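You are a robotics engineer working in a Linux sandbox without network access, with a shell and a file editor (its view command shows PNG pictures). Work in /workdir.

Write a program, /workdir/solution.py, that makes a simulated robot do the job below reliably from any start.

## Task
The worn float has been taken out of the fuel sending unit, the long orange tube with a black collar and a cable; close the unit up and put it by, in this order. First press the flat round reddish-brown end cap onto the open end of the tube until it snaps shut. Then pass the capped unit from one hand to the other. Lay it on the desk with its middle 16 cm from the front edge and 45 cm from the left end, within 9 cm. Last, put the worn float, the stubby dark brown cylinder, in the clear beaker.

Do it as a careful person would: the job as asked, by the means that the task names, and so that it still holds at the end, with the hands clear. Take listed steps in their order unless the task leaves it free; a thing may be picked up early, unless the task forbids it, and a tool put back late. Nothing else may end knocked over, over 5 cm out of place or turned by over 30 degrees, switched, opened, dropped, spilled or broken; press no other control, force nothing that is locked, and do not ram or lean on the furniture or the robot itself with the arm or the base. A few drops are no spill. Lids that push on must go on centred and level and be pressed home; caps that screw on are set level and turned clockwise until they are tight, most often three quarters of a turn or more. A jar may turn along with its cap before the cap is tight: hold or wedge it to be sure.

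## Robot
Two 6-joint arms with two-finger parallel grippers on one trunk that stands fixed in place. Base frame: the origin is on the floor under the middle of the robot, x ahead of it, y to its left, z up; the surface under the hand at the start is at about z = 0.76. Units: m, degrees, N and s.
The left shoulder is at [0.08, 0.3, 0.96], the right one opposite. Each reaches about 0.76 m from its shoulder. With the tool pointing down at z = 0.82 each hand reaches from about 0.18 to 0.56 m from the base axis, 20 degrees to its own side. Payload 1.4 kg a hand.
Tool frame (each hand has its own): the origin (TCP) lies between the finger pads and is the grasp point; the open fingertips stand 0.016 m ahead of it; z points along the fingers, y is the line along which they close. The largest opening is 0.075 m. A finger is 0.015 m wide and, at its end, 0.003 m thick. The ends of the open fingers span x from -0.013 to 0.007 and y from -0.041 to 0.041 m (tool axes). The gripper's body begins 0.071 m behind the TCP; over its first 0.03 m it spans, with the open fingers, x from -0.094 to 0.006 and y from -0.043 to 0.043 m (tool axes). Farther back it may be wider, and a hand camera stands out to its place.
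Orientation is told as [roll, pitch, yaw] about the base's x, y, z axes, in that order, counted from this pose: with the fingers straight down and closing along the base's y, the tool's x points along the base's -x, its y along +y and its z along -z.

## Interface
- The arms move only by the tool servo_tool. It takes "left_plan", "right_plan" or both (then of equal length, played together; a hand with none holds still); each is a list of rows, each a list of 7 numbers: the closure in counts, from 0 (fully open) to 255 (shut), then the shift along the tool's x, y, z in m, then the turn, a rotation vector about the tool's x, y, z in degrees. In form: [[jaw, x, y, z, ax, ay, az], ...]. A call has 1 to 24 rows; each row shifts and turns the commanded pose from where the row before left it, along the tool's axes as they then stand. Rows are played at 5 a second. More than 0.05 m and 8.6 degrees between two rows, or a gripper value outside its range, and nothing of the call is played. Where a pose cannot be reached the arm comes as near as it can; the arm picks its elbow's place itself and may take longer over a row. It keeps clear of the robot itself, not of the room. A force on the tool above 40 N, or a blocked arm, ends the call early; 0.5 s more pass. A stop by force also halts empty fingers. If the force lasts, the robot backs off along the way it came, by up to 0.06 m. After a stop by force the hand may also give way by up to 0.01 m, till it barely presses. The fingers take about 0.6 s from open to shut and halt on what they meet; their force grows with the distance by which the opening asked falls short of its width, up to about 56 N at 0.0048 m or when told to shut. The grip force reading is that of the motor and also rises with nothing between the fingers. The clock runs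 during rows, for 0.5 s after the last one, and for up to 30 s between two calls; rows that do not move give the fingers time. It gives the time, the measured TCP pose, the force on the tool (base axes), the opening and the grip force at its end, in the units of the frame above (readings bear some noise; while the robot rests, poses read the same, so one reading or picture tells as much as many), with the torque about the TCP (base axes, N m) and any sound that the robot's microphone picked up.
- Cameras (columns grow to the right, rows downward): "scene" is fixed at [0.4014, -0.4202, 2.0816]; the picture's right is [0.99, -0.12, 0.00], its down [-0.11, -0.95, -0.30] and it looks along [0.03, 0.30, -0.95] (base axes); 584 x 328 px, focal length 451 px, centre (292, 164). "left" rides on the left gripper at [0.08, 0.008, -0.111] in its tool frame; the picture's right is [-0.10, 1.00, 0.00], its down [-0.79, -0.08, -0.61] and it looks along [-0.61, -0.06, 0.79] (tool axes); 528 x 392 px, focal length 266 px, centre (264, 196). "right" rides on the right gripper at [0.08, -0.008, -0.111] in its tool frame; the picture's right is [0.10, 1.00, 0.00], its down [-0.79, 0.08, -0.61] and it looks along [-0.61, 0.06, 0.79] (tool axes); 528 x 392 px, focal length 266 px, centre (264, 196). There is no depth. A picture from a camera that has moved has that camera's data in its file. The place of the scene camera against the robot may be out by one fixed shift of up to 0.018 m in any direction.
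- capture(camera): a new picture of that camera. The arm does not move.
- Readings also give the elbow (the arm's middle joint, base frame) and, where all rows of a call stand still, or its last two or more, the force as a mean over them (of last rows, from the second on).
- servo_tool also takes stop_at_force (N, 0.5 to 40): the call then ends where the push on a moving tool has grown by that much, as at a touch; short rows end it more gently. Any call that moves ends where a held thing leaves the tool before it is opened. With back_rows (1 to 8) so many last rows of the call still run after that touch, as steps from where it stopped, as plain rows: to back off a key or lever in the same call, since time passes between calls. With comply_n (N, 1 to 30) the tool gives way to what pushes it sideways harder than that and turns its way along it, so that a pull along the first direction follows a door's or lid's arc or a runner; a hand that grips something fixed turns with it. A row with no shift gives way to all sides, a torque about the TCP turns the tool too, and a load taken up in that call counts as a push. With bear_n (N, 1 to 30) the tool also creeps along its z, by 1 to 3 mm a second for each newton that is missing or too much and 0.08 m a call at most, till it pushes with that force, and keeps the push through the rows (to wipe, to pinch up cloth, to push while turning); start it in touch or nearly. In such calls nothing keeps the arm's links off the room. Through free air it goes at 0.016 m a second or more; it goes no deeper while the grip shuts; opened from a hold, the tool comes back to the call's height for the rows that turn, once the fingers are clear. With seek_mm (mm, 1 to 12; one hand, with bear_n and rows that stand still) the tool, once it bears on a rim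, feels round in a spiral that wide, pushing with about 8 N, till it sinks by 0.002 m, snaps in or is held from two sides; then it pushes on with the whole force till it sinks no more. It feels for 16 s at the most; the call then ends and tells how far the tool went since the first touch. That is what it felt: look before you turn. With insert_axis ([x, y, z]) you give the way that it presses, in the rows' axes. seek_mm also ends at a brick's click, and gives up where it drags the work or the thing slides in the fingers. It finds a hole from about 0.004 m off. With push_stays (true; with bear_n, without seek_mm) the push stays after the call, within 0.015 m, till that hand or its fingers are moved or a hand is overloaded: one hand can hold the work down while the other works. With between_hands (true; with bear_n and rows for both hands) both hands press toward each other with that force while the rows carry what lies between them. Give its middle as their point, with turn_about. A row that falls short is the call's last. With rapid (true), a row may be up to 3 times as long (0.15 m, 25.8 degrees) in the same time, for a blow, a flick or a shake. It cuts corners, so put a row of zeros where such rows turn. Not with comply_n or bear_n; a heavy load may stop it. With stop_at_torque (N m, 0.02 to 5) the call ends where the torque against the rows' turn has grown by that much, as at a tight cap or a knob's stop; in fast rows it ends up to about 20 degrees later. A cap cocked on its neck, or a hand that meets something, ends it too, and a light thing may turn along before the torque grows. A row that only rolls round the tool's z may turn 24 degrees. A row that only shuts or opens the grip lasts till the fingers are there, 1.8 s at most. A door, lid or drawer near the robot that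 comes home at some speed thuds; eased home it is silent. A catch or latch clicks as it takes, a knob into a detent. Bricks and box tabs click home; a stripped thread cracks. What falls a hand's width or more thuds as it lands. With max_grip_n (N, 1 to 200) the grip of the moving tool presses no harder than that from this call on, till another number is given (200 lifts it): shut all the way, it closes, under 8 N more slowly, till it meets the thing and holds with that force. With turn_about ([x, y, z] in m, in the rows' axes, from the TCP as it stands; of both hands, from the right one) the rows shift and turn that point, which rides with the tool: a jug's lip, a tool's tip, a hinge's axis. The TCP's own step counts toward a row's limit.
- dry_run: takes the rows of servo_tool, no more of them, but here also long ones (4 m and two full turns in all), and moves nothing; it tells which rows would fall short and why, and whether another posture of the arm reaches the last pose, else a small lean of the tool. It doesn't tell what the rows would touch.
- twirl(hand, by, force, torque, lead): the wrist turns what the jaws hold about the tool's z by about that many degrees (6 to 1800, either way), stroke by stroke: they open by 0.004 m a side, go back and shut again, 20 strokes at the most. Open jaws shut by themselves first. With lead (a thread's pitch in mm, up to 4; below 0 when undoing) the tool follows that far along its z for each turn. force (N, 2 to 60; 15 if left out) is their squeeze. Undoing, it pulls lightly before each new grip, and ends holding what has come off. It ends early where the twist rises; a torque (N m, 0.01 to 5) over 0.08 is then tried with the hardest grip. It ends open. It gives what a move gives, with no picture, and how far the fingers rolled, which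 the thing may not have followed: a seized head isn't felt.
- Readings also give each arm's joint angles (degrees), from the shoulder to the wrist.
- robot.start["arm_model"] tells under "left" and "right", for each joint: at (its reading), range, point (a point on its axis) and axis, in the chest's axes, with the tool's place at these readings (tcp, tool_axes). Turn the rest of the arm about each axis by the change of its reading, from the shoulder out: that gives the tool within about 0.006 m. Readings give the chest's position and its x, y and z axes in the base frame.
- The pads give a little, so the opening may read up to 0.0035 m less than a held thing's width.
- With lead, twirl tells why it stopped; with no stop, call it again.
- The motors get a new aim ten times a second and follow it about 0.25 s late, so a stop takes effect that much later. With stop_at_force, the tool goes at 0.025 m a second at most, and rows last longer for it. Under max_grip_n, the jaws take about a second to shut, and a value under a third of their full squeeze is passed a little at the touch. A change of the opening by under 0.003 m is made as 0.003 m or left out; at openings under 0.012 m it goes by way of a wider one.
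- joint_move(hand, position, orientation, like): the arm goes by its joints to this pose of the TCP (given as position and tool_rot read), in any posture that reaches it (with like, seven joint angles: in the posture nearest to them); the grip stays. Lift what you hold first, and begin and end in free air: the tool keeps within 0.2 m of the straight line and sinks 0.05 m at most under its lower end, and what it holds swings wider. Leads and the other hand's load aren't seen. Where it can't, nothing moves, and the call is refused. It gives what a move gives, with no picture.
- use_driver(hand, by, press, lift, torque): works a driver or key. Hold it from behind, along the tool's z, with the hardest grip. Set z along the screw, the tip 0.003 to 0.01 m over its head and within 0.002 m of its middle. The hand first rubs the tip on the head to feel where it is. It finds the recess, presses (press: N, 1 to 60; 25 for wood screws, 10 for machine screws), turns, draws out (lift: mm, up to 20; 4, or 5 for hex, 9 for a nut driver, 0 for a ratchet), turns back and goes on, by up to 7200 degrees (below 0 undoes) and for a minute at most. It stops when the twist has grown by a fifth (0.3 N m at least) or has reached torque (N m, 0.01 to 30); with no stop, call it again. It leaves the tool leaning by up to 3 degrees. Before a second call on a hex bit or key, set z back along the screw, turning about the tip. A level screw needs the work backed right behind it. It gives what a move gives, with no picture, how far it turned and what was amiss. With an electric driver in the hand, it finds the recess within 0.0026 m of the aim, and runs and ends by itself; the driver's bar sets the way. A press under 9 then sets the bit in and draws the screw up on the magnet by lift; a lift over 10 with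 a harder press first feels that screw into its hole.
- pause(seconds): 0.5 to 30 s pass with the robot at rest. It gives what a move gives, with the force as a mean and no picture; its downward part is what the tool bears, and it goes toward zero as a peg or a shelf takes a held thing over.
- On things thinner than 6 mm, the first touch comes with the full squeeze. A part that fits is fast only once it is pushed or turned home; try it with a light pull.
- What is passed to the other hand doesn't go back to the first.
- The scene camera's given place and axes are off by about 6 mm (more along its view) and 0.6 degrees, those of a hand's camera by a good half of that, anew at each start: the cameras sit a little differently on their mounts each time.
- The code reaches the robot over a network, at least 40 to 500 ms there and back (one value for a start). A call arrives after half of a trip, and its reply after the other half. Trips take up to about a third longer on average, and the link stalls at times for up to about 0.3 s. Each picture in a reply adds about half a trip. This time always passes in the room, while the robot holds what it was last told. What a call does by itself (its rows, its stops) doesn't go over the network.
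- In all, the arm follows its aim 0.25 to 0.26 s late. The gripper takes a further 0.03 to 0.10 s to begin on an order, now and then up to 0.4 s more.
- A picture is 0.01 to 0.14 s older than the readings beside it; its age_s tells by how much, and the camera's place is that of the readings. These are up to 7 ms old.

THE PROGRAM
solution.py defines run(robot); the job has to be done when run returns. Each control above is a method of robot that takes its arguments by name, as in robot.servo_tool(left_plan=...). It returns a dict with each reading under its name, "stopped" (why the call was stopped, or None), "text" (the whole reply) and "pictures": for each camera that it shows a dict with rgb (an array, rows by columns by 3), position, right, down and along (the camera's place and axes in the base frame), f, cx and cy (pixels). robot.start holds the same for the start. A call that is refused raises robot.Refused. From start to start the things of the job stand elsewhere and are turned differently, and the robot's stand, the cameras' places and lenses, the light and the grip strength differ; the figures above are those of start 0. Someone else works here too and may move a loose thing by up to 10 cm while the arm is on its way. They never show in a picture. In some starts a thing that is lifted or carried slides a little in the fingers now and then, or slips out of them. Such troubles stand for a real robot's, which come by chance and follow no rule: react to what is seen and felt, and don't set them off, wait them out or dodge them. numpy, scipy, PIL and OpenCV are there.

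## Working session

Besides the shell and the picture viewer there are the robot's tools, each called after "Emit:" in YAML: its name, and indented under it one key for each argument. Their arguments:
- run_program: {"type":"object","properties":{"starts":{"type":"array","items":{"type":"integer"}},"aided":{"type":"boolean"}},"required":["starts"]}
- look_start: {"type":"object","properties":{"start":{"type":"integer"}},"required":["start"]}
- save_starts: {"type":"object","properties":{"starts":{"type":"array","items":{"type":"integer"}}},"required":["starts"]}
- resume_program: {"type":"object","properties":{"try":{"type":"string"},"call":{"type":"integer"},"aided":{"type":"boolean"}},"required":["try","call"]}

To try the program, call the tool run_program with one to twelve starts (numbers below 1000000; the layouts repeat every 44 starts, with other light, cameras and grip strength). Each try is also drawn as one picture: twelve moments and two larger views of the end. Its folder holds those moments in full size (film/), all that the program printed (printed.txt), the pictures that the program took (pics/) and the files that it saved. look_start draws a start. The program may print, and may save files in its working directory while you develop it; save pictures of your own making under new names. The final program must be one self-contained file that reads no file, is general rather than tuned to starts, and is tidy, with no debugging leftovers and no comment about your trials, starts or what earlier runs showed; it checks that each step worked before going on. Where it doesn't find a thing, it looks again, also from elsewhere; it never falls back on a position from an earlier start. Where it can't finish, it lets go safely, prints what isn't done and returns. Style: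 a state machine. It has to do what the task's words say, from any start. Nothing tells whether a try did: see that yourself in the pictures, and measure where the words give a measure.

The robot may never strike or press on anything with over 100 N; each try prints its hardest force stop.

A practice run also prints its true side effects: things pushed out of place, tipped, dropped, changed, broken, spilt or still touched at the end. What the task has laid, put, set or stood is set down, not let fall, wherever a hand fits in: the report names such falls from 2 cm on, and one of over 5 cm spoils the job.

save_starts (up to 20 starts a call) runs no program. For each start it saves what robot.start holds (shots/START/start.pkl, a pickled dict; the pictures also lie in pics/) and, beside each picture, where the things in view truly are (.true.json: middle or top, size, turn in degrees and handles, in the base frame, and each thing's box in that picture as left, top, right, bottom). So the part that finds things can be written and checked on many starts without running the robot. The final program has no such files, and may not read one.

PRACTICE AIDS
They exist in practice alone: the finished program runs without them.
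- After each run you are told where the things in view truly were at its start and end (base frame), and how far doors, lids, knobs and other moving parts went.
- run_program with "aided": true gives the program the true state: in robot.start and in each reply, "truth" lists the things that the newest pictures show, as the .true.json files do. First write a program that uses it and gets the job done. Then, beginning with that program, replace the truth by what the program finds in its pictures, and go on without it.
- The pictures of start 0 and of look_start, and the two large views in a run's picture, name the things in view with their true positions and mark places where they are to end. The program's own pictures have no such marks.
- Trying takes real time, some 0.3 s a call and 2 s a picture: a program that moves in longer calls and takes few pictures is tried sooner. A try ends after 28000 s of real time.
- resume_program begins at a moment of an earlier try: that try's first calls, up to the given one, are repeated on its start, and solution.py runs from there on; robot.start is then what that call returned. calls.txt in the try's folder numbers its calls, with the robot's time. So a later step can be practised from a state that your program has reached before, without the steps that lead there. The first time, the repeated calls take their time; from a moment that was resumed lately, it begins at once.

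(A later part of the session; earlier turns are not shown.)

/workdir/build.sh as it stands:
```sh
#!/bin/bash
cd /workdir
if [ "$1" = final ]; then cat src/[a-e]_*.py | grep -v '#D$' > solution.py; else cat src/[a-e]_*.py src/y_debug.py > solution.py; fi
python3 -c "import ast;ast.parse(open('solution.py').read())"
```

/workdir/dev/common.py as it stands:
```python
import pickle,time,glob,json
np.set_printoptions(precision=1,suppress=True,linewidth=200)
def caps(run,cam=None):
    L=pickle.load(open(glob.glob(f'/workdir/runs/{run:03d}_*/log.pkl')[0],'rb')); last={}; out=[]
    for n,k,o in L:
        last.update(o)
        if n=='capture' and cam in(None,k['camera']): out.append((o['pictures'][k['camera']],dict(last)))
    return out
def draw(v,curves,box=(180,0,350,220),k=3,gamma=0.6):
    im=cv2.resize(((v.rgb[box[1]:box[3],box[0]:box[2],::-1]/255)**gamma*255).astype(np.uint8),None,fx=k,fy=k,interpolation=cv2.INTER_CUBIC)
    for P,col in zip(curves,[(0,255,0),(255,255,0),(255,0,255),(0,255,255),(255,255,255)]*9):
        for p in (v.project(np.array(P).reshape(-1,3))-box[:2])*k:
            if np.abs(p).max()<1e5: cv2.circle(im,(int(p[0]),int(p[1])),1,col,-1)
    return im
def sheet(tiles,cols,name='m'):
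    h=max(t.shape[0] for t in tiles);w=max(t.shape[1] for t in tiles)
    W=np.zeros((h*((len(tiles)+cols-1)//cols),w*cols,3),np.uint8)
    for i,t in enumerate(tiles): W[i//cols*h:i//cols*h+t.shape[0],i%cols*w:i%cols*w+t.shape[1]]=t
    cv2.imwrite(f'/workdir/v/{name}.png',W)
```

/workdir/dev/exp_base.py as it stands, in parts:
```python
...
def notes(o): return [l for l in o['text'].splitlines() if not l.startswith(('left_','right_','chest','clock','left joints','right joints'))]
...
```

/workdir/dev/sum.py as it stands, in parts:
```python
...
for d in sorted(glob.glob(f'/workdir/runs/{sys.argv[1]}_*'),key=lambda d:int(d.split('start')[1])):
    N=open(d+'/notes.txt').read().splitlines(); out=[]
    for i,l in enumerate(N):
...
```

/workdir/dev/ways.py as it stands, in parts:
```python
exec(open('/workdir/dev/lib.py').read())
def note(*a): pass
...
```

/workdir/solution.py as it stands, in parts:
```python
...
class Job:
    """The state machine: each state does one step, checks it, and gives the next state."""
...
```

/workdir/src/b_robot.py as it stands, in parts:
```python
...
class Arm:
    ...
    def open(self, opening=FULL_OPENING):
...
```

View /workdir/v/m.png

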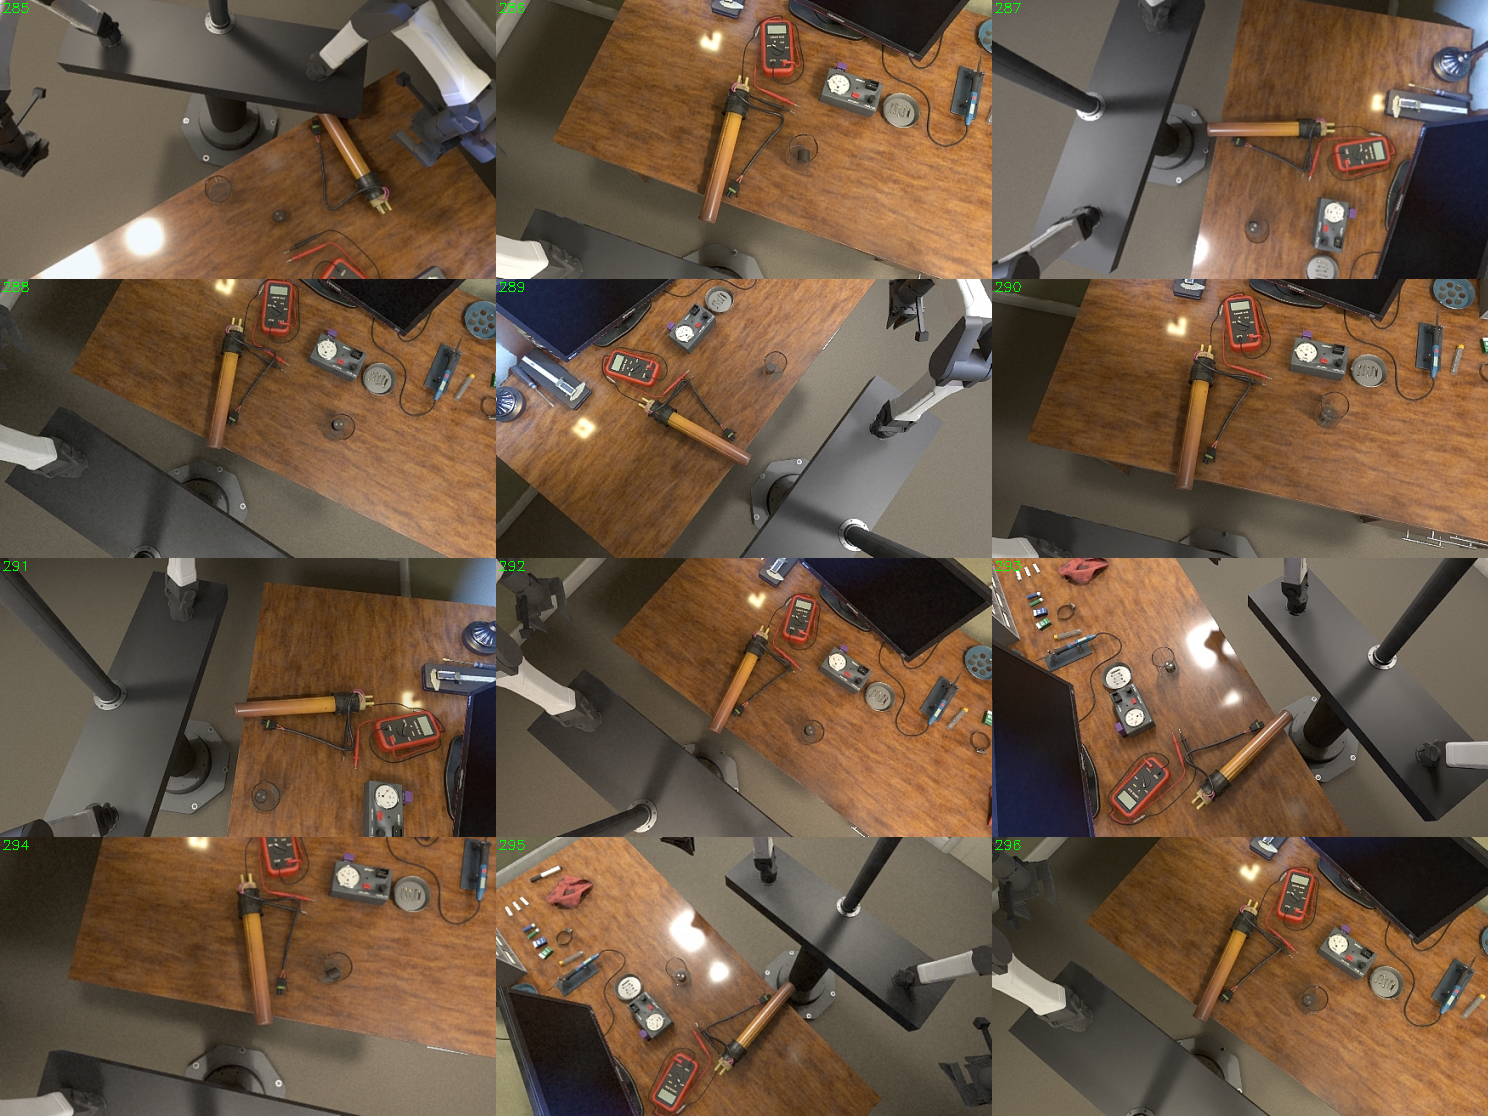

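View /workdir/v/n.png

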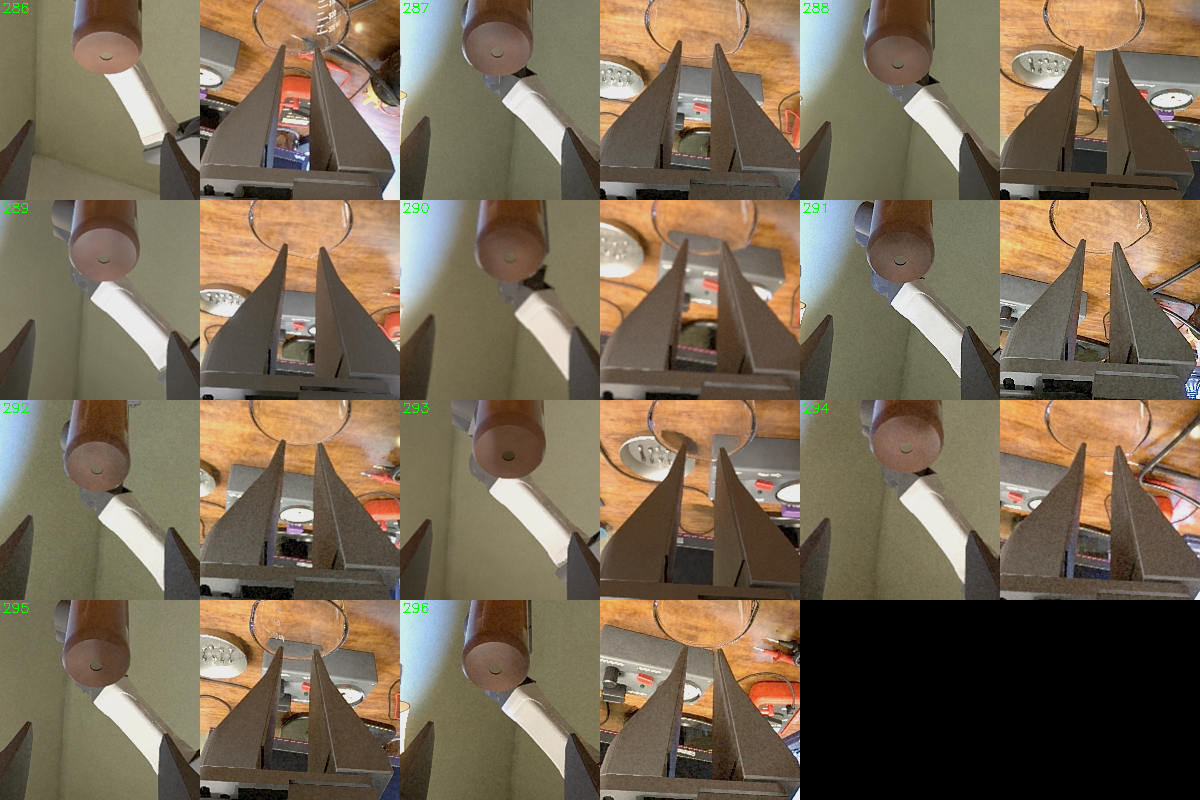

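Emit:
run_program:
  starts: [297,298,299,300,301,302,304,305,306,307,308,309]

```text
start 297: the program ran to its end; ended at 168 s after 130 calls; force stops 0; side effects: none; picture: runs/063_start297/film.png
truly, at the start (base frame, m): fuel sending unit middle [0.437, 0.212, 0.794], turned -164.0 degrees; desk front top [0.385, -0.292, 0.76], turned -94.0 degrees; old sender float middle [0.29, -0.078, 0.775], turned -63.0 degrees; lab beaker middle [0.422, -0.253, 0.807], turned -155.0 degrees; sender connector middle [0.336, 0.18, 0.767], turned 63.0 degrees; connector latch middle [0.319, 0.172, 0.767], turned to -0.0 degrees (shut 0.0, open 14.0); sender cable middle [0.491, 0.125, 0.782]; fuse holder cap middle [0.628, -0.283, 0.821], turned -94.0 degrees; tester switch middle [0.631, -0.242, 0.814], turned to -10.0 degrees (shut -10.0, open 10.0); one amp fuse middle [0.641, -0.352, 0.767], turned -99.0 degrees; five amp fuse middle [0.639, -0.376, 0.767], turned -89.0 degrees; fuse dish middle [0.639, -0.377, 0.77], turned -94.0 degrees; fuel gauge tester middle [0.661, -0.233, 0.795], turned -94.0 degrees; one amp fuse middle [0.644, -0.364, 0.767], turned -94.0 degrees; sender end cap middle [0.404, -0.043, 0.765], turned -94.0 degrees; test probe middle [0.568, -0.044, 0.768], turned 104.0 degrees
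truly, at the end (base frame, m): fuel sending unit middle [0.457, 0.104, 0.792], turned 107.0 degrees; old sender float middle [0.418, -0.255, 0.779], turned -96.0 degrees; lab beaker middle [0.421, -0.253, 0.807], turned -155.0 degrees
truly, parts that move: connector latch turns from 0 (shut) to 14 (open) degrees: -0 at the start, -0 to -0 on the way, -0 at the end; tester switch turns from -10 (shut) to 10 (open) degrees: -10 at the start, -10 to -10 on the way, -10 at the end; multimeter dial turns from 0 (shut) to 135 (open) degrees: 0 at the start, 0 to 0 on the way, 0 at the end; fuel gauge needle turns from 0 (shut) to 100 (open) degrees: -0 at the start, -0 to -0 on the way, -0 at the end; monitor power key slides from 0 (shut) to 1 (open) mm: -0 at the start, -0 to -0 on the way, -0 at the end; caliper slider slides from 0 (shut) to 150 (open) mm: 0 at the start, 0 to 0 on the way, 0 at the end; keyboard tray slides from 0 (shut) to 280 (open) mm: 0 at the start, 0 to 0 on the way, 0 at the end

start 298: the program ran to its end; ended at 227 s after 150 calls; force stops 0; side effects: none; picture: runs/063_start298/film.png
truly, at the start (base frame, m): fuel sending unit middle [0.466, 0.186, 0.794], turned -166.0 degrees; desk front top [0.396, -0.317, 0.76], turned -96.0 degrees; old sender float middle [0.369, -0.07, 0.775], turned -10.0 degrees; lab beaker middle [0.457, -0.308, 0.807], turned 30.0 degrees; sender connector middle [0.365, 0.157, 0.767], turned 60.0 degrees; connector latch middle [0.347, 0.15, 0.767], turned to -0.0 degrees (shut 0.0, open 14.0); fuse holder cap middle [0.64, -0.316, 0.821], turned -96.0 degrees; sender cable middle [0.518, 0.096, 0.782]; tester switch middle [0.645, -0.275, 0.814], turned to -10.0 degrees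 (shut -10.0, open 10.0); sender end cap middle [0.424, -0.068, 0.765], turned -96.0 degrees; fuel gauge tester middle [0.674, -0.267, 0.795], turned -96.0 degrees; one amp fuse middle [0.65, -0.385, 0.767], turned -101.0 degrees; fuse dish middle [0.648, -0.41, 0.77], turned -96.0 degrees; test probe middle [0.588, -0.075, 0.768], turned 101.0 degrees; test probe middle [0.613, -0.086, 0.768], turned 97.0 degrees; tester battery middle [0.721, -0.227, 0.796], turned -96.0 degrees
truly, at the end (base frame, m): fuel sending unit middle [0.499, 0.056, 0.795], turned 122.0 degrees; desk front top [0.396, -0.317, 0.76], turned -96.0 degrees; old sender float middle [0.455, -0.318, 0.779], turned -46.0 degrees; lab beaker middle [0.457, -0.308, 0.807], turned 30.0 degrees
truly, parts that move: connector latch turns from 0 (shut) to 14 (open) degrees: -0 at the start, -0 to -0 on the way, -0 at the end; tester switch turns from -10 (shut) to 10 (open) degrees: -10 at the start, -10 to -10 on the way, -10 at the end; multimeter dial turns from 0 (shut) to 135 (open) degrees: 0 at the start, 0 to 0 on the way, 0 at the end; caliper slider slides from 0 (shut) to 150 (open) mm: 0 at the start, 0 to 0 on the way, 0 at the end; fuel gauge needle turns from 0 (shut) to 100 (open) degrees: -0 at the start, -0 to -0 on the way, -0 at the end

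start 299: the program ran to its end; ended at 170 s after 133 calls; force stops 0; side effects: none; picture: runs/063_start299/film.png
truly, at the start (base frame, m): fuel sending unit middle [0.468, 0.192, 0.794], turned -160.0 degrees; desk front top [0.452, -0.315, 0.76], turned -90.0 degrees; old sender float middle [0.367, -0.138, 0.775], turned -137.0 degrees; lab beaker middle [0.42, -0.232, 0.807], turned 28.0 degrees; sender connector middle [0.37, 0.153, 0.767], turned 67.0 degrees; connector latch middle [0.353, 0.143, 0.767], turned to -0.0 degrees (shut 0.0, open 14.0); sender cable middle [0.529, 0.108, 0.782]; sender end cap middle [0.453, -0.065, 0.765], turned -90.0 degrees; fuse holder cap middle [0.694, -0.288, 0.821], turned -90.0 degrees; tester switch middle [0.694, -0.248, 0.814], turned to -10.0 degrees (shut -10.0, open 10.0); fuel gauge tester middle [0.723, -0.236, 0.795], turned -90.0 degrees; fuse dish middle [0.712, -0.381, 0.77], turned -90.0 degrees; test probe middle [0.617, -0.054, 0.768], turned 108.0 degrees; test probe middle [0.643, -0.063, 0.768], turned 103.0 degrees; tester battery middle [0.766, -0.192, 0.796], turned -90.0 degrees; red lead plug middle [0.732, -0.046, 0.797], turned -70.0 degrees
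truly, at the end (base frame, m): fuel sending unit middle [0.496, 0.042, 0.795], turned 127.0 degrees; desk front top [0.452, -0.315, 0.76], turned -90.0 degrees; old sender float middle [0.419, -0.221, 0.78], turned -170.0 degrees; lab beaker middle [0.42, -0.232, 0.807], turned 28.0 degrees
truly, parts that move: connector latch turns from 0 (shut) to 14 (open) degrees: -0 at the start, -0 to -0 on the way, -0 at the end; tester switch turns from -10 (shut) to 10 (open) degrees: -10 at the start, -10 to -10 on the way, -10 at the end; multimeter dial turns from 0 (shut) to 135 (open) degrees: 0 at the start, 0 to 0 on the way, 0 at the end; caliper slider slides from 0 (shut) to 150 (open) mm: 0 at the start, 0 to 0 on the way, 0 at the end; keyboard tray slides from 0 (shut) to 280 (open) mm: 0 at the start, 0 to 0 on the way, 0 at the end

start 300: the program ran to its end; ended at 210 s after 134 calls; force stops 0; side effects: none; picture: runs/063_start300/film.png
truly, at the start (base frame, m): fuel sending unit middle [0.43, 0.219, 0.794], turned -156.0 degrees; desk front top [0.443, -0.288, 0.76], turned -87.0 degrees; old sender float middle [0.333, -0.167, 0.775], turned -75.0 degrees; lab beaker middle [0.558, -0.271, 0.807], turned -97.0 degrees; sender connector middle [0.334, 0.174, 0.767], turned 70.0 degrees; connector latch middle [0.318, 0.163, 0.767], turned to -0.0 degrees (shut 0.0, open 14.0); sender cable middle [0.495, 0.139, 0.782]; sender end cap middle [0.43, -0.039, 0.765], turned -87.0 degrees; fuse holder cap middle [0.683, -0.247, 0.821], turned -87.0 degrees; tester switch middle [0.681, -0.207, 0.814], turned to -10.0 degrees (shut -10.0, open 10.0); fuse dish middle [0.706, -0.339, 0.77], turned -87.0 degrees; fuel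 gauge tester middle [0.709, -0.194, 0.795], turned -87.0 degrees; test probe middle [0.593, -0.018, 0.768], turned 111.0 degrees; test probe middle [0.619, -0.025, 0.768], turned 107.0 degrees; tester battery middle [0.749, -0.147, 0.796], turned -87.0 degrees; black lead plug middle [0.687, 0.027, 0.797], turned -67.0 degrees
truly, at the end (base frame, m): fuel sending unit middle [0.477, 0.081, 0.795], turned 123.0 degrees; desk front top [0.443, -0.288, 0.76], turned -87.0 degrees; old sender float middle [0.553, -0.274, 0.779], turned -99.0 degrees; lab beaker middle [0.558, -0.271, 0.807], turned -97.0 degrees
truly, parts that move: connector latch turns from 0 (shut) to 14 (open) degrees: -0 at the start, -0 to -0 on the way, -0 at the end; tester switch turns from -10 (shut) to 10 (open) degrees: -10 at the start, -10 to -10 on the way, -10 at the end; multimeter dial turns from 0 (shut) to 135 (open) degrees: 0 at the start, 0 to 0 on the way, 0 at the end; fuel gauge needle turns from 0 (shut) to 100 (open) degrees: -0 at the start, -0 to -0 on the way, -0 at the end; caliper slider slides from 0 (shut) to 150 (open) mm: 0 at the start, 0 to 0 on the way, 0 at the end; caliper lock screw turns from 0 (shut) to 180 (open) degrees: 0 at the start, 0 to 0 on the way, 0 at the end; keyboard tray slides from 0 (shut) to 280 (open) mm: 0 at the start, 0 to 0 on the way, 0 at the end

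start 301: the program ran to its end; ended at 184 s after 133 calls; force stops 0; side effects: none; picture: runs/063_start301/film.png
truly, at the start (base frame, m): fuel sending unit middle [0.509, 0.133, 0.794], turned -165.0 degrees; desk front top [0.443, -0.37, 0.76], turned -96.0 degrees; old sender float middle [0.355, -0.227, 0.775], turned -10.0 degrees; lab beaker middle [0.523, -0.283, 0.807], turned -148.0 degrees; sender connector middle [0.407, 0.104, 0.767], turned 61.0 degrees; sender end cap middle [0.469, -0.121, 0.765], turned -96.0 degrees; connector latch middle [0.39, 0.096, 0.767], turned to -0.0 degrees (shut 0.0, open 14.0); fuse holder cap middle [0.687, -0.366, 0.821], turned -96.0 degrees; tester switch middle [0.691, -0.326, 0.814], turned to -10.0 degrees (shut -10.0, open 10.0); sender cable middle [0.561, 0.045, 0.782]; test probe middle [0.633, -0.126, 0.768], turned 102.0 degrees; fuel gauge tester middle [0.721, -0.317, 0.795], turned -96.0 degrees; test probe middle [0.658, -0.137, 0.768], turned 98.0 degrees; fuse dish middle [0.696, -0.461, 0.77], turned -96.0 degrees; tester battery middle [0.768, -0.277, 0.796], turned -96.0 degrees; red lead plug middle [0.748, -0.129, 0.797], turned -76.0 degrees
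truly, at the end (base frame, m): fuel sending unit middle [0.508, -0.02, 0.794], turned 114.0 degrees; desk front top [0.443, -0.37, 0.76], turned -96.0 degrees; old sender float middle [0.524, -0.28, 0.779], turned -23.0 degrees; lab beaker middle [0.523, -0.283, 0.807], turned -148.0 degrees
truly, parts that move: connector latch turns from 0 (shut) to 14 (open) degrees: -0 at the start, -0 to -0 on the way, -0 at the end; tester switch turns from -10 (shut) to 10 (open) degrees: -10 at the start, -10 to -10 on the way, -10 at the end; multimeter dial turns from 0 (shut) to 135 (open) degrees: 0 at the start, 0 to 0 on the way, 0 at the end; fuel gauge needle turns from 0 (shut) to 100 (open) degrees: -0 at the start, -0 to -0 on the way, -0 at the end; keyboard tray slides from 0 (shut) to 280 (open) mm: 0 at the start, 0 to 0 on the way, 0 at the end

start 302: the program ran to its end; ended at 223 s after 127 calls; force stops 0; side effects: none; picture: runs/063_start302/film.png
truly, at the start (base frame, m): fuel sending unit middle [0.49, 0.23, 0.794], turned -153.0 degrees; desk front top [0.532, -0.275, 0.76], turned -84.0 degrees; old sender float middle [0.525, -0.096, 0.775], turned 176.0 degrees; lab beaker middle [0.507, -0.2, 0.807], turned 17.0 degrees; sender connector middle [0.397, 0.18, 0.767], turned 73.0 degrees; connector latch middle [0.381, 0.169, 0.767], turned to -0.0 degrees (shut 0.0, open 14.0); sender cable middle [0.559, 0.154, 0.782]; sender end cap middle [0.504, -0.027, 0.765], turned -84.0 degrees; keyboard tray middle [0.607, -0.146, 0.648], slid to 0.0 (shut 0.0, open 0.28); fuse holder cap middle [0.769, -0.22, 0.821], turned -84.0 degrees; tester switch middle [0.765, -0.18, 0.814], turned to -10.0 degrees (shut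 -10.0, open 10.0); test probe middle [0.666, 0.003, 0.768], turned 114.0 degrees; fuel gauge tester middle [0.792, -0.166, 0.795], turned -84.0 degrees; test probe middle [0.692, -0.003, 0.768], turned 110.0 degrees; black lead plug middle [0.757, 0.054, 0.797], turned -64.0 degrees
truly, at the end (base frame, m): fuel sending unit middle [0.522, 0.067, 0.794], turned 127.0 degrees; desk front top [0.532, -0.275, 0.76], turned -84.0 degrees; old sender float middle [0.518, -0.191, 0.779], turned 59.0 degrees; lab beaker middle [0.507, -0.199, 0.807], turned 17.0 degrees
truly, parts that move: connector latch turns from 0 (shut) to 14 (open) degrees: -0 at the start, -0 to -0 on the way, -0 at the end; keyboard tray slides from 0 (shut) to 280 (open) mm: 0 at the start, 0 to 0 on the way, 0 at the end; tester switch turns from -10 (shut) to 10 (open) degrees: -10 at the start, -10 to -10 on the way, -10 at the end; multimeter dial turns from 0 (shut) to 135 (open) degrees: 0 at the start, 0 to 0 on the way, 0 at the end

start 304: the program ran to its end; ended at 191 s after 137 calls; force stops 0; side effects: none; picture: runs/063_start304/film.png
truly, at the start (base frame, m): fuel sending unit middle [0.489, 0.231, 0.794], turned -153.0 degrees; desk front top [0.531, -0.275, 0.76], turned -84.0 degrees; old sender float middle [0.458, -0.188, 0.775], turned 4.0 degrees; lab beaker middle [0.55, -0.214, 0.807], turned -18.0 degrees; sender connector middle [0.396, 0.18, 0.767], turned 73.0 degrees; connector latch middle [0.38, 0.169, 0.767], turned to -0.0 degrees (shut 0.0, open 14.0); sender cable middle [0.559, 0.155, 0.782]; sender end cap middle [0.504, -0.026, 0.765], turned -84.0 degrees; keyboard tray middle [0.607, -0.146, 0.648], slid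 to 0.0 (shut 0.0, open 0.28); fuse holder cap middle [0.769, -0.22, 0.821], turned -84.0 degrees; tester switch middle [0.764, -0.18, 0.814], turned to -10.0 degrees (shut -10.0, open 10.0); test probe middle [0.665, 0.003, 0.768], turned 114.0 degrees; fuse dish middle [0.797, -0.311, 0.77], turned -84.0 degrees; smoked five amp fuse middle [0.799, -0.333, 0.767], turned -84.0 degrees; fuel gauge tester middle [0.791, -0.165, 0.795], turned -84.0 degrees; test probe middle [0.692, -0.002, 0.768], turned 110.0 degrees
truly, at the end (base frame, m): fuel sending unit middle [0.519, 0.088, 0.795], turned 138.0 degrees; desk front top [0.531, -0.275, 0.76], turned -84.0 degrees; old sender float middle [0.554, -0.214, 0.779], turned -7.0 degrees; lab beaker middle [0.55, -0.215, 0.807], turned -18.0 degrees
truly, parts that move: connector latch turns from 0 (shut) to 14 (open) degrees: -0 at the start, -0 to -0 on the way, -0 at the end; keyboard tray slides from 0 (shut) to 280 (open) mm: 0 at the start, 0 to 0 on the way, 0 at the end; tester switch turns from -10 (shut) to 10 (open) degrees: -10 at the start, -10 to -10 on the way, -10 at the end; multimeter dial turns from 0 (shut) to 135 (open) degrees: 0 at the start, 0 to 0 on the way, 0 at the end

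start 305: the program ran to its end; ended at 203 s after 142 calls; force stops 0; side effects: none; picture: runs/063_start305/film.png
truly, at the start (base frame, m): fuel sending unit middle [0.512, 0.218, 0.794], turned -163.0 degrees; desk front top [0.464, -0.287, 0.76], turned -94.0 degrees; old sender float middle [0.387, -0.075, 0.775], turned 170.0 degrees; lab beaker middle [0.445, -0.268, 0.807], turned 60.0 degrees; sender connector middle [0.412, 0.184, 0.767], turned 63.0 degrees; connector latch middle [0.394, 0.176, 0.767], turned to -0.0 degrees (shut 0.0, open 14.0); sender cable middle [0.567, 0.131, 0.782]; sender end cap middle [0.481, -0.038, 0.765], turned -94.0 degrees; fuse holder cap middle [0.707, -0.276, 0.821], turned -94.0 degrees; tester switch middle [0.71, -0.235, 0.814], turned to -10.0 degrees (shut -10.0, open 10.0); fuse dish middle [0.719, -0.37, 0.77], turned -94.0 degrees; fuel gauge tester middle [0.739, -0.226, 0.795], turned -94.0 degrees; test probe middle [0.645, -0.037, 0.768], turned 104.0 degrees; test probe middle [0.67, -0.047, 0.768], turned 100.0 degrees; tester battery middle [0.785, -0.184, 0.796], turned -94.0 degrees
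truly, at the end (base frame, m): fuel sending unit middle [0.519, 0.061, 0.795], turned 135.0 degrees; desk front top [0.464, -0.287, 0.76], turned -94.0 degrees; old sender float middle [0.442, -0.278, 0.779], turned 101.0 degrees; lab beaker middle [0.445, -0.267, 0.807], turned 60.0 degrees
truly, parts that move: connector latch turns from 0 (shut) to 14 (open) degrees: -0 at the start, -0 to -0 on the way, -0 at the end; tester switch turns from -10 (shut) to 10 (open) degrees: -10 at the start, -10 to -10 on the way, -10 at the end; multimeter dial turns from 0 (shut) to 135 (open) degrees: 0 at the start, 0 to 0 on the way, 0 at the end; fuel gauge needle turns from 0 (shut) to 100 (open) degrees: -0 at the start, -0 to -0 on the way, -0 at the end; keyboard tray slides from 0 (shut) to 280 (open) mm: 0 at the start, 0 to 0 on the way, 0 at the end

start 306: the program ran to its end; ended at 218 s after 138 calls; force stops 0; side effects: none; picture: runs/063_start306/film.png
truly, at the start (base frame, m): fuel sending unit middle [0.44, 0.229, 0.794], turned -162.0 degrees; desk front top [0.406, -0.276, 0.76], turned -92.0 degrees; old sender float middle [0.32, -0.086, 0.775], turned -85.0 degrees; lab beaker middle [0.314, -0.2, 0.807], turned 77.0 degrees; sender connector middle [0.341, 0.194, 0.767], turned 64.0 degrees; connector latch middle [0.324, 0.185, 0.767], turned to -0.0 degrees (shut 0.0, open 14.0); sender cable middle [0.498, 0.144, 0.782]; fuse holder cap middle [0.648, -0.259, 0.821], turned -92.0 degrees; fuse dish middle [0.663, -0.352, 0.77], turned -92.0 degrees; sender end cap middle [0.416, -0.027, 0.765], turned -92.0 degrees; fuel gauge tester middle [0.679, -0.208, 0.795], turned -92.0 degrees; test probe middle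 [0.58, -0.022, 0.768], turned 105.0 degrees; tester battery middle [0.723, -0.165, 0.796], turned -92.0 degrees; test probe middle [0.605, -0.031, 0.768], turned 101.0 degrees; black lead plug middle [0.678, 0.014, 0.797], turned -72.0 degrees; soldering iron middle [0.767, -0.522, 0.8], turned -2.0 degrees
truly, at the end (base frame, m): fuel sending unit middle [0.487, 0.063, 0.795], turned 107.0 degrees; desk front top [0.406, -0.276, 0.76], turned -92.0 degrees; old sender float middle [0.31, -0.208, 0.78], turned -118.0 degrees; lab beaker middle [0.315, -0.201, 0.807], turned 77.0 degrees
truly, parts that move: connector latch turns from 0 (shut) to 14 (open) degrees: -0 at the start, -0 to -0 on the way, -0 at the end; keyboard tray slides from 0 (shut) to 280 (open) mm: 0 at the start, 0 to 0 on the way, 0 at the end; tester switch turns from -10 (shut) to 10 (open) degrees: -10 at the start, -10 to -10 on the way, -10 at the end; multimeter dial turns from 0 (shut) to 135 (open) degrees: 0 at the start, 0 to 0 on the way, 0 at the end; caliper slider slides from 0 (shut) to 150 (open) mm: 0 at the start, 0 to 0 on the way, 0 at the end; fuel gauge needle turns from 0 (shut) to 100 (open) degrees: -0 at the start, -0 to -0 on the way, -0 at the end

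start 307: the program ran to its end; ended at 306 s after 196 calls; force stops 0; side effects: none; picture: runs/063_start307/film.png
truly, at the start (base frame, m): fuel sending unit middle [0.414, 0.215, 0.794], turned -159.0 degrees; desk front top [0.405, -0.292, 0.76], turned -90.0 degrees; old sender float middle [0.327, -0.079, 0.775], turned -1.0 degrees; lab beaker middle [0.43, -0.146, 0.807], turned 177.0 degrees; sender connector middle [0.317, 0.174, 0.767], turned 67.0 degrees; connector latch middle [0.3, 0.165, 0.767], turned to -0.0 degrees (shut 0.0, open 14.0); sender cable middle [0.476, 0.133, 0.782]; fuse holder cap middle [0.646, -0.262, 0.821], turned -90.0 degrees; tester switch middle [0.646, -0.221, 0.814], turned to -10.0 degrees (shut -10.0, open 10.0); sender end cap middle [0.403, -0.042, 0.765], turned -90.0 degrees; one amp fuse middle [0.665, -0.33, 0.767], turned -95.0 degrees; five amp fuse middle [0.665, -0.354, 0.767], turned -85.0 degrees; fuse dish middle [0.665, -0.355, 0.77], turned -90.0 degrees; one amp fuse middle [0.669, -0.342, 0.767], turned -90.0 degrees; fuel gauge tester middle [0.674, -0.21, 0.795], turned -90.0 degrees; smoked five amp fuse middle [0.665, -0.378, 0.767], turned -90.0 degrees
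truly, at the end (base frame, m): fuel sending unit middle [0.421, 0.212, 0.794], turned 161.0 degrees; desk front top [0.405, -0.292, 0.76], turned -90.0 degrees; old sender float middle [0.327, -0.079, 0.775], turned -1.0 degrees; lab beaker middle [0.43, -0.146, 0.807], turned 177.0 degrees; sender connector middle [0.319, 0.17, 0.767], turned 70.0 degrees
truly, parts that move: connector latch turns from 0 (shut) to 14 (open) degrees: -0 at the start, -0 to -0 on the way, -0 at the end; tester switch turns from -10 (shut) to 10 (open) degrees: -10 at the start, -10 to -10 on the way, -10 at the end; multimeter dial turns from 0 (shut) to 135 (open) degrees: 0 at the start, 0 to 0 on the way, 0 at the end; monitor power key slides from 0 (shut) to 1 (open) mm: -0 at the start, -0 to -0 on the way, -0 at the end; caliper slider slides from 0 (shut) to 150 (open) mm: 0 at the start, 0 to 0 on the way, 0 at the end
line_up_cap: the tube's mouth is not to be seen
line_up_cap: the tube's mouth is not to be seen
line_up_cap: the tube's mouth is not to be seen
line_up_cap: the tube's mouth is not to be seen
line_up_cap: the tube's mouth is not to be seen
line_up_cap: the tube's mouth is not to be seen
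line_up_cap: the tube's mouth is not to be seen
line_up_cap: the tube's mouth is not to be seen
Not done: press the cap onto the tube
Not done: pass the unit to the other hand
Not done: lay the unit at its place
Not done: put the float in the beaker

start 308: the program ran to its end; ended at 216 s after 128 calls; force stops 0; side effects: none; picture: runs/063_start308/film.png
truly, at the start (base frame, m): fuel sending unit middle [0.51, 0.187, 0.794], turned -166.0 degrees; desk front top [0.438, -0.315, 0.76], turned -97.0 degrees; old sender float middle [0.344, -0.159, 0.775], turned 79.0 degrees; lab beaker middle [0.477, -0.319, 0.807], turned -64.0 degrees; sender connector middle [0.409, 0.159, 0.767], turned 60.0 degrees; connector latch middle [0.391, 0.151, 0.767], turned to -0.0 degrees (shut 0.0, open 14.0); sender end cap middle [0.467, -0.067, 0.765], turned -97.0 degrees; sender cable middle [0.561, 0.098, 0.782]; fuse holder cap middle [0.682, -0.315, 0.821], turned -97.0 degrees; tester switch middle [0.686, -0.275, 0.814], turned to -10.0 degrees (shut -10.0, open 10.0); fuel gauge tester middle [0.716, -0.267, 0.795], turned -97.0 degrees; fuse dish middle [0.689, -0.41, 0.77], turned -97.0 degrees; test probe middle [0.631, -0.074, 0.768], turned 101.0 degrees; test probe middle [0.656, -0.085, 0.768], turned 97.0 degrees; tester battery middle [0.764, -0.227, 0.796], turned -97.0 degrees; red lead plug middle [0.746, -0.079, 0.797], turned -77.0 degrees
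truly, at the end (base frame, m): fuel sending unit middle [0.49, 0.039, 0.792], turned 100.0 degrees; desk front top [0.438, -0.315, 0.76], turned -97.0 degrees; old sender float middle [0.478, -0.309, 0.779], turned 46.0 degrees; lab beaker middle [0.477, -0.319, 0.807], turned -64.0 degrees
truly, parts that move: connector latch turns from 0 (shut) to 14 (open) degrees: -0 at the start, -0 to -0 on the way, -0 at the end; tester switch turns from -10 (shut) to 10 (open) degrees: -10 at the start, -10 to -10 on the way, -10 at the end; multimeter dial turns from 0 (shut) to 135 (open) degrees: 0 at the start, 0 to 0 on the way, 0 at the end; fuel gauge needle turns from 0 (shut) to 100 (open) degrees: -0 at the start, -0 to -0 on the way, -0 at the end; monitor power key slides from 0 (shut) to 1 (open) mm: -0 at the start, -0 to -0 on the way, -0 at the end; keyboard tray slides from 0 (shut) to 280 (open) mm: 0 at the start, 0 to 0 on the way, 0 at the end

start 309: the program ran to its end; ended at 210 s after 157 calls; force stops 0; side effects: none; picture: runs/063_start309/film.png
truly, at the start (base frame, m): fuel sending unit middle [0.453, 0.257, 0.794], turned -153.0 degrees; desk front top [0.491, -0.248, 0.76], turned -84.0 degrees; old sender float middle [0.39, -0.015, 0.775], turned 118.0 degrees; lab beaker middle [0.429, -0.192, 0.807], turned -131.0 degrees; sender connector middle [0.36, 0.208, 0.767], turned 73.0 degrees; connector latch middle [0.344, 0.197, 0.767], turned to -0.0 degrees (shut 0.0, open 14.0); sender cable middle [0.522, 0.181, 0.782]; sender end cap middle [0.465, 0.0, 0.765], turned -84.0 degrees; keyboard tray middle [0.567, -0.12, 0.648], slid to 0.0 (shut 0.0, open 0.28); fuse holder cap middle [0.729, -0.196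, 0.821], turned -84.0 degrees; tester switch middle [0.725, -0.155, 0.814], turned to -10.0 degrees (shut -10.0, open 10.0); test probe middle [0.627, 0.029, 0.768], turned 114.0 degrees; fuse dish middle [0.756, -0.286, 0.77], turned -84.0 degrees; test probe middle [0.653, 0.023, 0.768], turned 109.0 degrees; fuel gauge tester middle [0.752, -0.141, 0.795], turned -84.0 degrees; black lead plug middle [0.719, 0.079, 0.797], turned -64.0 degrees
truly, at the end (base frame, m): fuel sending unit middle [0.471, 0.085, 0.794], turned -161.0 degrees; desk front top [0.491, -0.248, 0.76], turned -84.0 degrees; old sender float middle [0.435, -0.186, 0.78], turned -136.0 degrees; lab beaker middle [0.428, -0.191, 0.807], turned -132.0 degrees
truly, parts that move: connector latch turns from 0 (shut) to 14 (open) degrees: -0 at the start, -0 to -0 on the way, -0 at the end; keyboard tray slides from 0 (shut) to 280 (open) mm: 0 at the start, 0 to 0 on the way, 0 at the end; tester switch turns from -10 (shut) to 10 (open) degrees: -10 at the start, -10 to -10 on the way, -10 at the end; multimeter dial turns from 0 (shut) to 135 (open) degrees: 0 at the start, 0 to 0 on the way, 0 at the end; caliper slider slides from 0 (shut) to 150 (open) mm: 0 at the start, 0 to 0 on the way, 0 at the end; caliper lock screw turns from 0 (shut) to 180 (open) degrees: 0 at the start, 0 to 0 on the way, 0 at the end
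```

View /workdir/runs/063_start307/film.png

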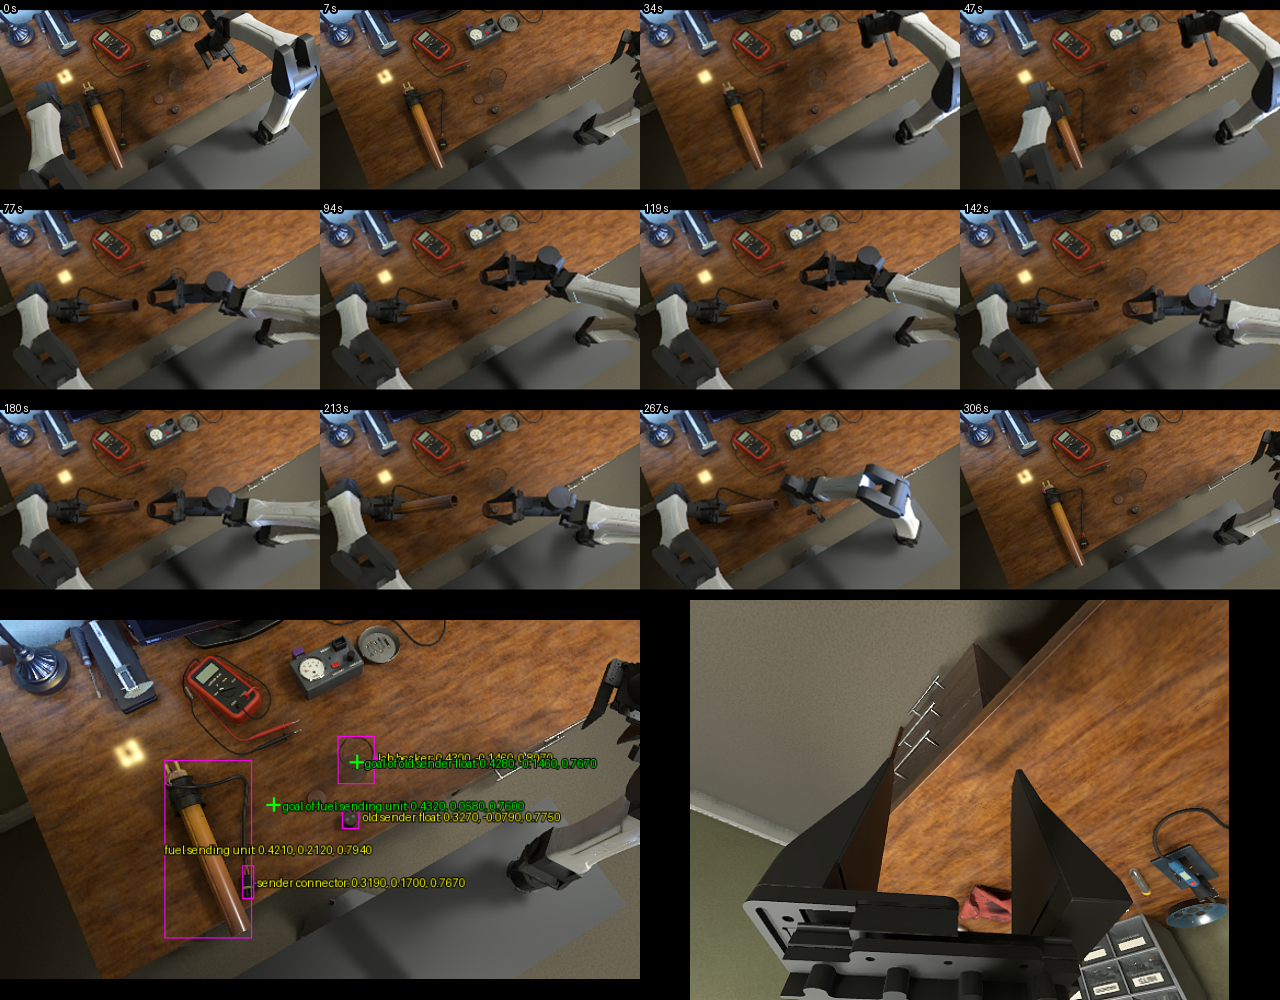

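```bash
cd /workdir && ls runs/063_start307/pics/*.png | xargs -n1 basename | tr '\n' ' '; cat > /tmp/a.py <<'EOF'
import glob,cv2,numpy as np,json
T=[]
P=[p for p in sorted(glob.glob('/workdir/runs/063_start307/pics/*_right.png'))]
for p in P[4:16]:
    im=cv2.imread(p)[0:220,174:354]/255
    im=cv2.resize((np.clip(im/np.percentile(im,97),0,1)**.65*235).astype(np.uint8),None,fx=1.4,fy=1.4,interpolation=cv2.INTER_CUBIC)
    cv2.putText(im,p.split('/')[-1],(2,12),0,.45,(0,255,0)); T.append(im)
cv2.imwrite('/workdir/v/n.png',np.vstack([np.hstack(T[i:i+6]) for i in range(0,12,6)]))
EOF
python3 /tmp/a.py
```

```text
000_left.png 000_right.png 000_scene.png 001_left.png 002_right.png 006_scene.png 008_scene.png 012_right.png 014_right.png 017_right.png 026_right.png 029_scene.png 033_left.png 035_left.png 038_left.png 045_left.png 053_right.png 055_right.png 058_right.png 060_right.png 073_right.png 075_right.png 078_right.png 080_right.png 094_right.png 096_right.png 099_right.png 101_right.png 114_right.png 116_right.png 119_right.png 121_right.png 134_right.png 136_right.png 138_right.png 141_right.png 153_right.png 155_right.png 158_right.png 160_right.png 172_right.png 174_right.png 177_right.png 179_right.png 191_right.png 193_right.png 195_right.png 198_right.png 
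```

View /workdir/v/n.png

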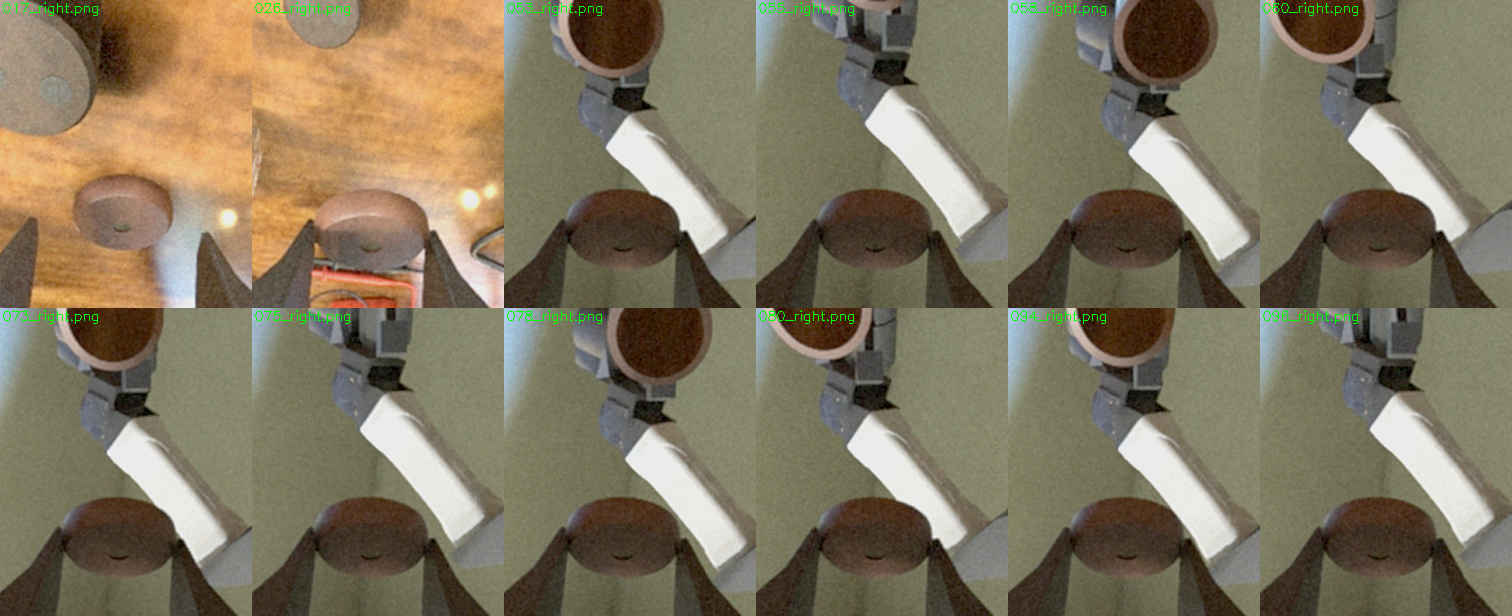

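```bash
cd /workdir && ./build.sh && echo "MOST_SETBACKS=1" >> solution.py && cat >> solution.py <<'EOF'
Job.offer_unit=lambda self:None
EOF
```

```text
(no output)
```

Emit:
run_program:
  starts: [307]

```text
start 307: the program ran to its end; ended at 115 s after 83 calls; force stops 0; side effects: sender is still touched; picture: runs/064_start307/film.png
truly, at the start (base frame, m): fuel sending unit middle [0.414, 0.215, 0.794], turned -159.0 degrees; desk front top [0.405, -0.292, 0.76], turned -90.0 degrees; old sender float middle [0.327, -0.079, 0.775], turned -1.0 degrees; lab beaker middle [0.43, -0.146, 0.807], turned 177.0 degrees; sender connector middle [0.317, 0.174, 0.767], turned 67.0 degrees; connector latch middle [0.3, 0.165, 0.767], turned to -0.0 degrees (shut 0.0, open 14.0); sender cable middle [0.476, 0.133, 0.782]; fuse holder cap middle [0.646, -0.262, 0.821], turned -90.0 degrees; tester switch middle [0.646, -0.221, 0.814], turned to -10.0 degrees (shut -10.0, open 10.0); sender end cap middle [0.403, -0.042, 0.765], turned -90.0 degrees; one amp fuse middle [0.665, -0.33, 0.767], turned -95.0 degrees; five amp fuse middle [0.665, -0.354, 0.767], turned -85.0 degrees; fuse dish middle [0.665, -0.355, 0.77], turned -90.0 degrees; one amp fuse middle [0.669, -0.342, 0.767], turned -90.0 degrees; fuel gauge tester middle [0.674, -0.21, 0.795], turned -90.0 degrees; smoked five amp fuse middle [0.665, -0.378, 0.767], turned -90.0 degrees
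truly, at the end (base frame, m): fuel sending unit middle [0.459, 0.21, 0.873], turned 62.0 degrees; old sender float middle [0.327, -0.079, 0.775], turned -1.0 degrees; lab beaker middle [0.43, -0.146, 0.807], turned 177.0 degrees; sender cable middle [0.552, 0.214, 0.789]; sender end cap middle [0.372, 0.063, 0.971], turned -33.0 degrees; test probe middle [0.566, -0.029, 0.768], turned 108.0 degrees; black lead plug middle [0.662, 0.012, 0.797], turned -70.0 degrees; test probe middle [0.592, -0.037, 0.768], turned 104.0 degrees; red lead plug middle [0.681, -0.02, 0.797], turned -70.0 degrees; multimeter dial middle [0.716, 0.016, 0.801], turned to 0.0 degrees (shut 0.0, open 135.0); test lead middle [0.718, 0.03, 0.764]; multimeter middle [0.73, 0.021, 0.78], turned -70.0 degrees; tester switch middle [0.646, -0.221, 0.814], turned to -10.0 degrees (shut -10.0, open 10.0); test lead middle [0.739, 0.027, 0.766]; fuse holder cap middle [0.646, -0.262, 0.821], turned -90.0 degrees; fuel gauge tester middle [0.674, -0.21, 0.795], turned -90.0 degrees
truly, parts that move: connector latch turns from 0 (shut) to 14 (open) degrees: -0 at the start, -0 to -0 on the way, -0 at the end; tester switch turns from -10 (shut) to 10 (open) degrees: -10 at the start, -10 to -10 on the way, -10 at the end; multimeter dial turns from 0 (shut) to 135 (open) degrees: 0 at the start, 0 to 0 on the way, 0 at the end; monitor power key slides from 0 (shut) to 1 (open) mm: -0 at the start, -0 to -0 on the way, -0 at the end; caliper slider slides from 0 (shut) to 150 (open) mm: 0 at the start, 0 to 0 on the way, 0 at the end
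Not done: pass the unit to the other hand
Not done: lay the unit at its place
Not done: put the float in the beaker
```

```bash
cd /workdir && grep -E 'cap in|unit in|brace|mouth' runs/064_start307/notes.txt | head -9 | cut -c1-170; cat > /tmp/a.py <<'EOF'
exec(open('/workdir/dev/lib.py').read())
import re
R=[]
for d in sorted(glob.glob('runs/05[4-7]_*')+glob.glob('runs/06[014]_*')):
    N=open(d+'/notes.txt').read().splitlines()
    i=[k for k,l in enumerate(N) if '] mouth' in l]
    if not i: continue
    i=i[0]; num=lambda s:np.array(re.findall(r'-?\d+\.?\d*',s),float)
    h=num(N[i-1].split('<')[1]); m=num(N[i].split('<')[1]); b=num([l for l in N if '] brace ' in l][0].split('<')[1])
    R.append((round(np.degrees(np.arcsin(h[3]))),d[5:].replace('_start',':'),m[6],m[7:10].round(),(m[:3]-b[:3]).round()))
R.sort(key=lambda r:r[0])
for r in R[:8]+R[-3:]: print(*r)
A=np.array([r[3] for r in R]); print(A.mean(0),A.std(0),A.min(0),A.max(0)); A=np.array([r[4] for r in R]); print(A.mean(0),A.std(0),A.min(0),A.max(0)); print([r[0] for r in R])
EOF
python3 /tmp/a.py
```

```text
[21] cap in right 0.0434 <[-3.2 -0.1 10.6] [ 0.409 -0.004 0.912] 0.90> was <[-2.7 2.6 11.1] [0.42 0. 0.908] 0.83>
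[36] unit in left 0.0429 <[-56.6 -0.4 6.7] [ 0.978 0.002 -0.211] 0.73> was <[-56.9 -0.1 6.9] [ 0.978 0.003 -0.209] 0.85>
[36] STATE brace_unit
[36] brace <[380. 75. 976.] [ 0.419 0.726 -0.545] 1.00>
[42] cap in right 0.0432 <[-3.9 0.3 12.1] [0.419 0.008 0.908] 0.89> was <[-3.2 -0.1 10.6] [ 0.409 -0.004 0.912] 0.90>
[42] mouth <[382.3 64.6 946.4] [ 0.4 0.726 -0.559] 0.64> moved [29. -7.2 9.8] off [28.3 -9.3 79.8] [0.3 0.5]
[44] cap in right 0.0432 <[-3.8 0. 12.3] [0.419 0.003 0.908] 0.88> was <[-3.9 0.3 12.1] [0.419 0.008 0.908] 0.89>
[44] mouth <[379.9 63.5 946.1] [ 0.427 0.712 -0.557] 0.16> moved [30.5 -5.6 8. ] off [49.5 -5.9 92.7] [ 0.7 -0.6]
[46] cap in right 0.0432 <[-4.2 -0.8 12. ] [0.412 0.005 0.911] 0.89> was <[-3.8 0. 12.3] [0.419 0.003 0.908] 0.88>
-2 055:303 0.99 [-15. -25.  10.] [30.  2.  7.]
-2 056:259 0.98 [-16. -22.   9.] [28.  3.  8.]
-2 056:303 0.97 [-17. -25.  10.] [31.  2.  8.]
-2 056:435 0.93 [-19. -25.   8.] [31.  3. 11.]
-1 055:259 0.82 [-17. -24.  24.] [37. 12.  1.]
-1 060:259 0.94 [ -9. -24.  10.] [27. -1.  2.]
0 061:391 0.91 [ -9. -22.   9.] [26. -1.  2.]
2 055:347 0.95 [-17. -22.   8.] [27.  3. 10.]
27 057:263 0.72 [22. -6.  8.] [  3.  -8. -23.]
28 060:277 0.96 [-27.  -5.  -0.] [13. 12. 22.]
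32 057:268 0.98 [4. 4. 4.] [-4.  2. -6.]
[-8.182 -7.745  4.255] [14.377 13.751  9.088] [-50. -29. -14.] [29. 24. 26.]
[10.818  3.073  4.273] [15.534  7.393 13.804] [-26. -13. -30.] [39. 27. 39.]
[-2, -2, -2, -2, -1, -1, 0, 2, 2, 3, 3, 4, 4, 10, 17, 18, 19, 19, 19, 19, 20, 20, 21, 21, 21, 21, 21, 21, 21, 21, 22, 22, 22, 22, 23, 23, 23, 23, 23, 23, 24, 24, 24, 25, 25, 25, 25, 26, 26, 26, 26, 27, 27, 28, 32]
```

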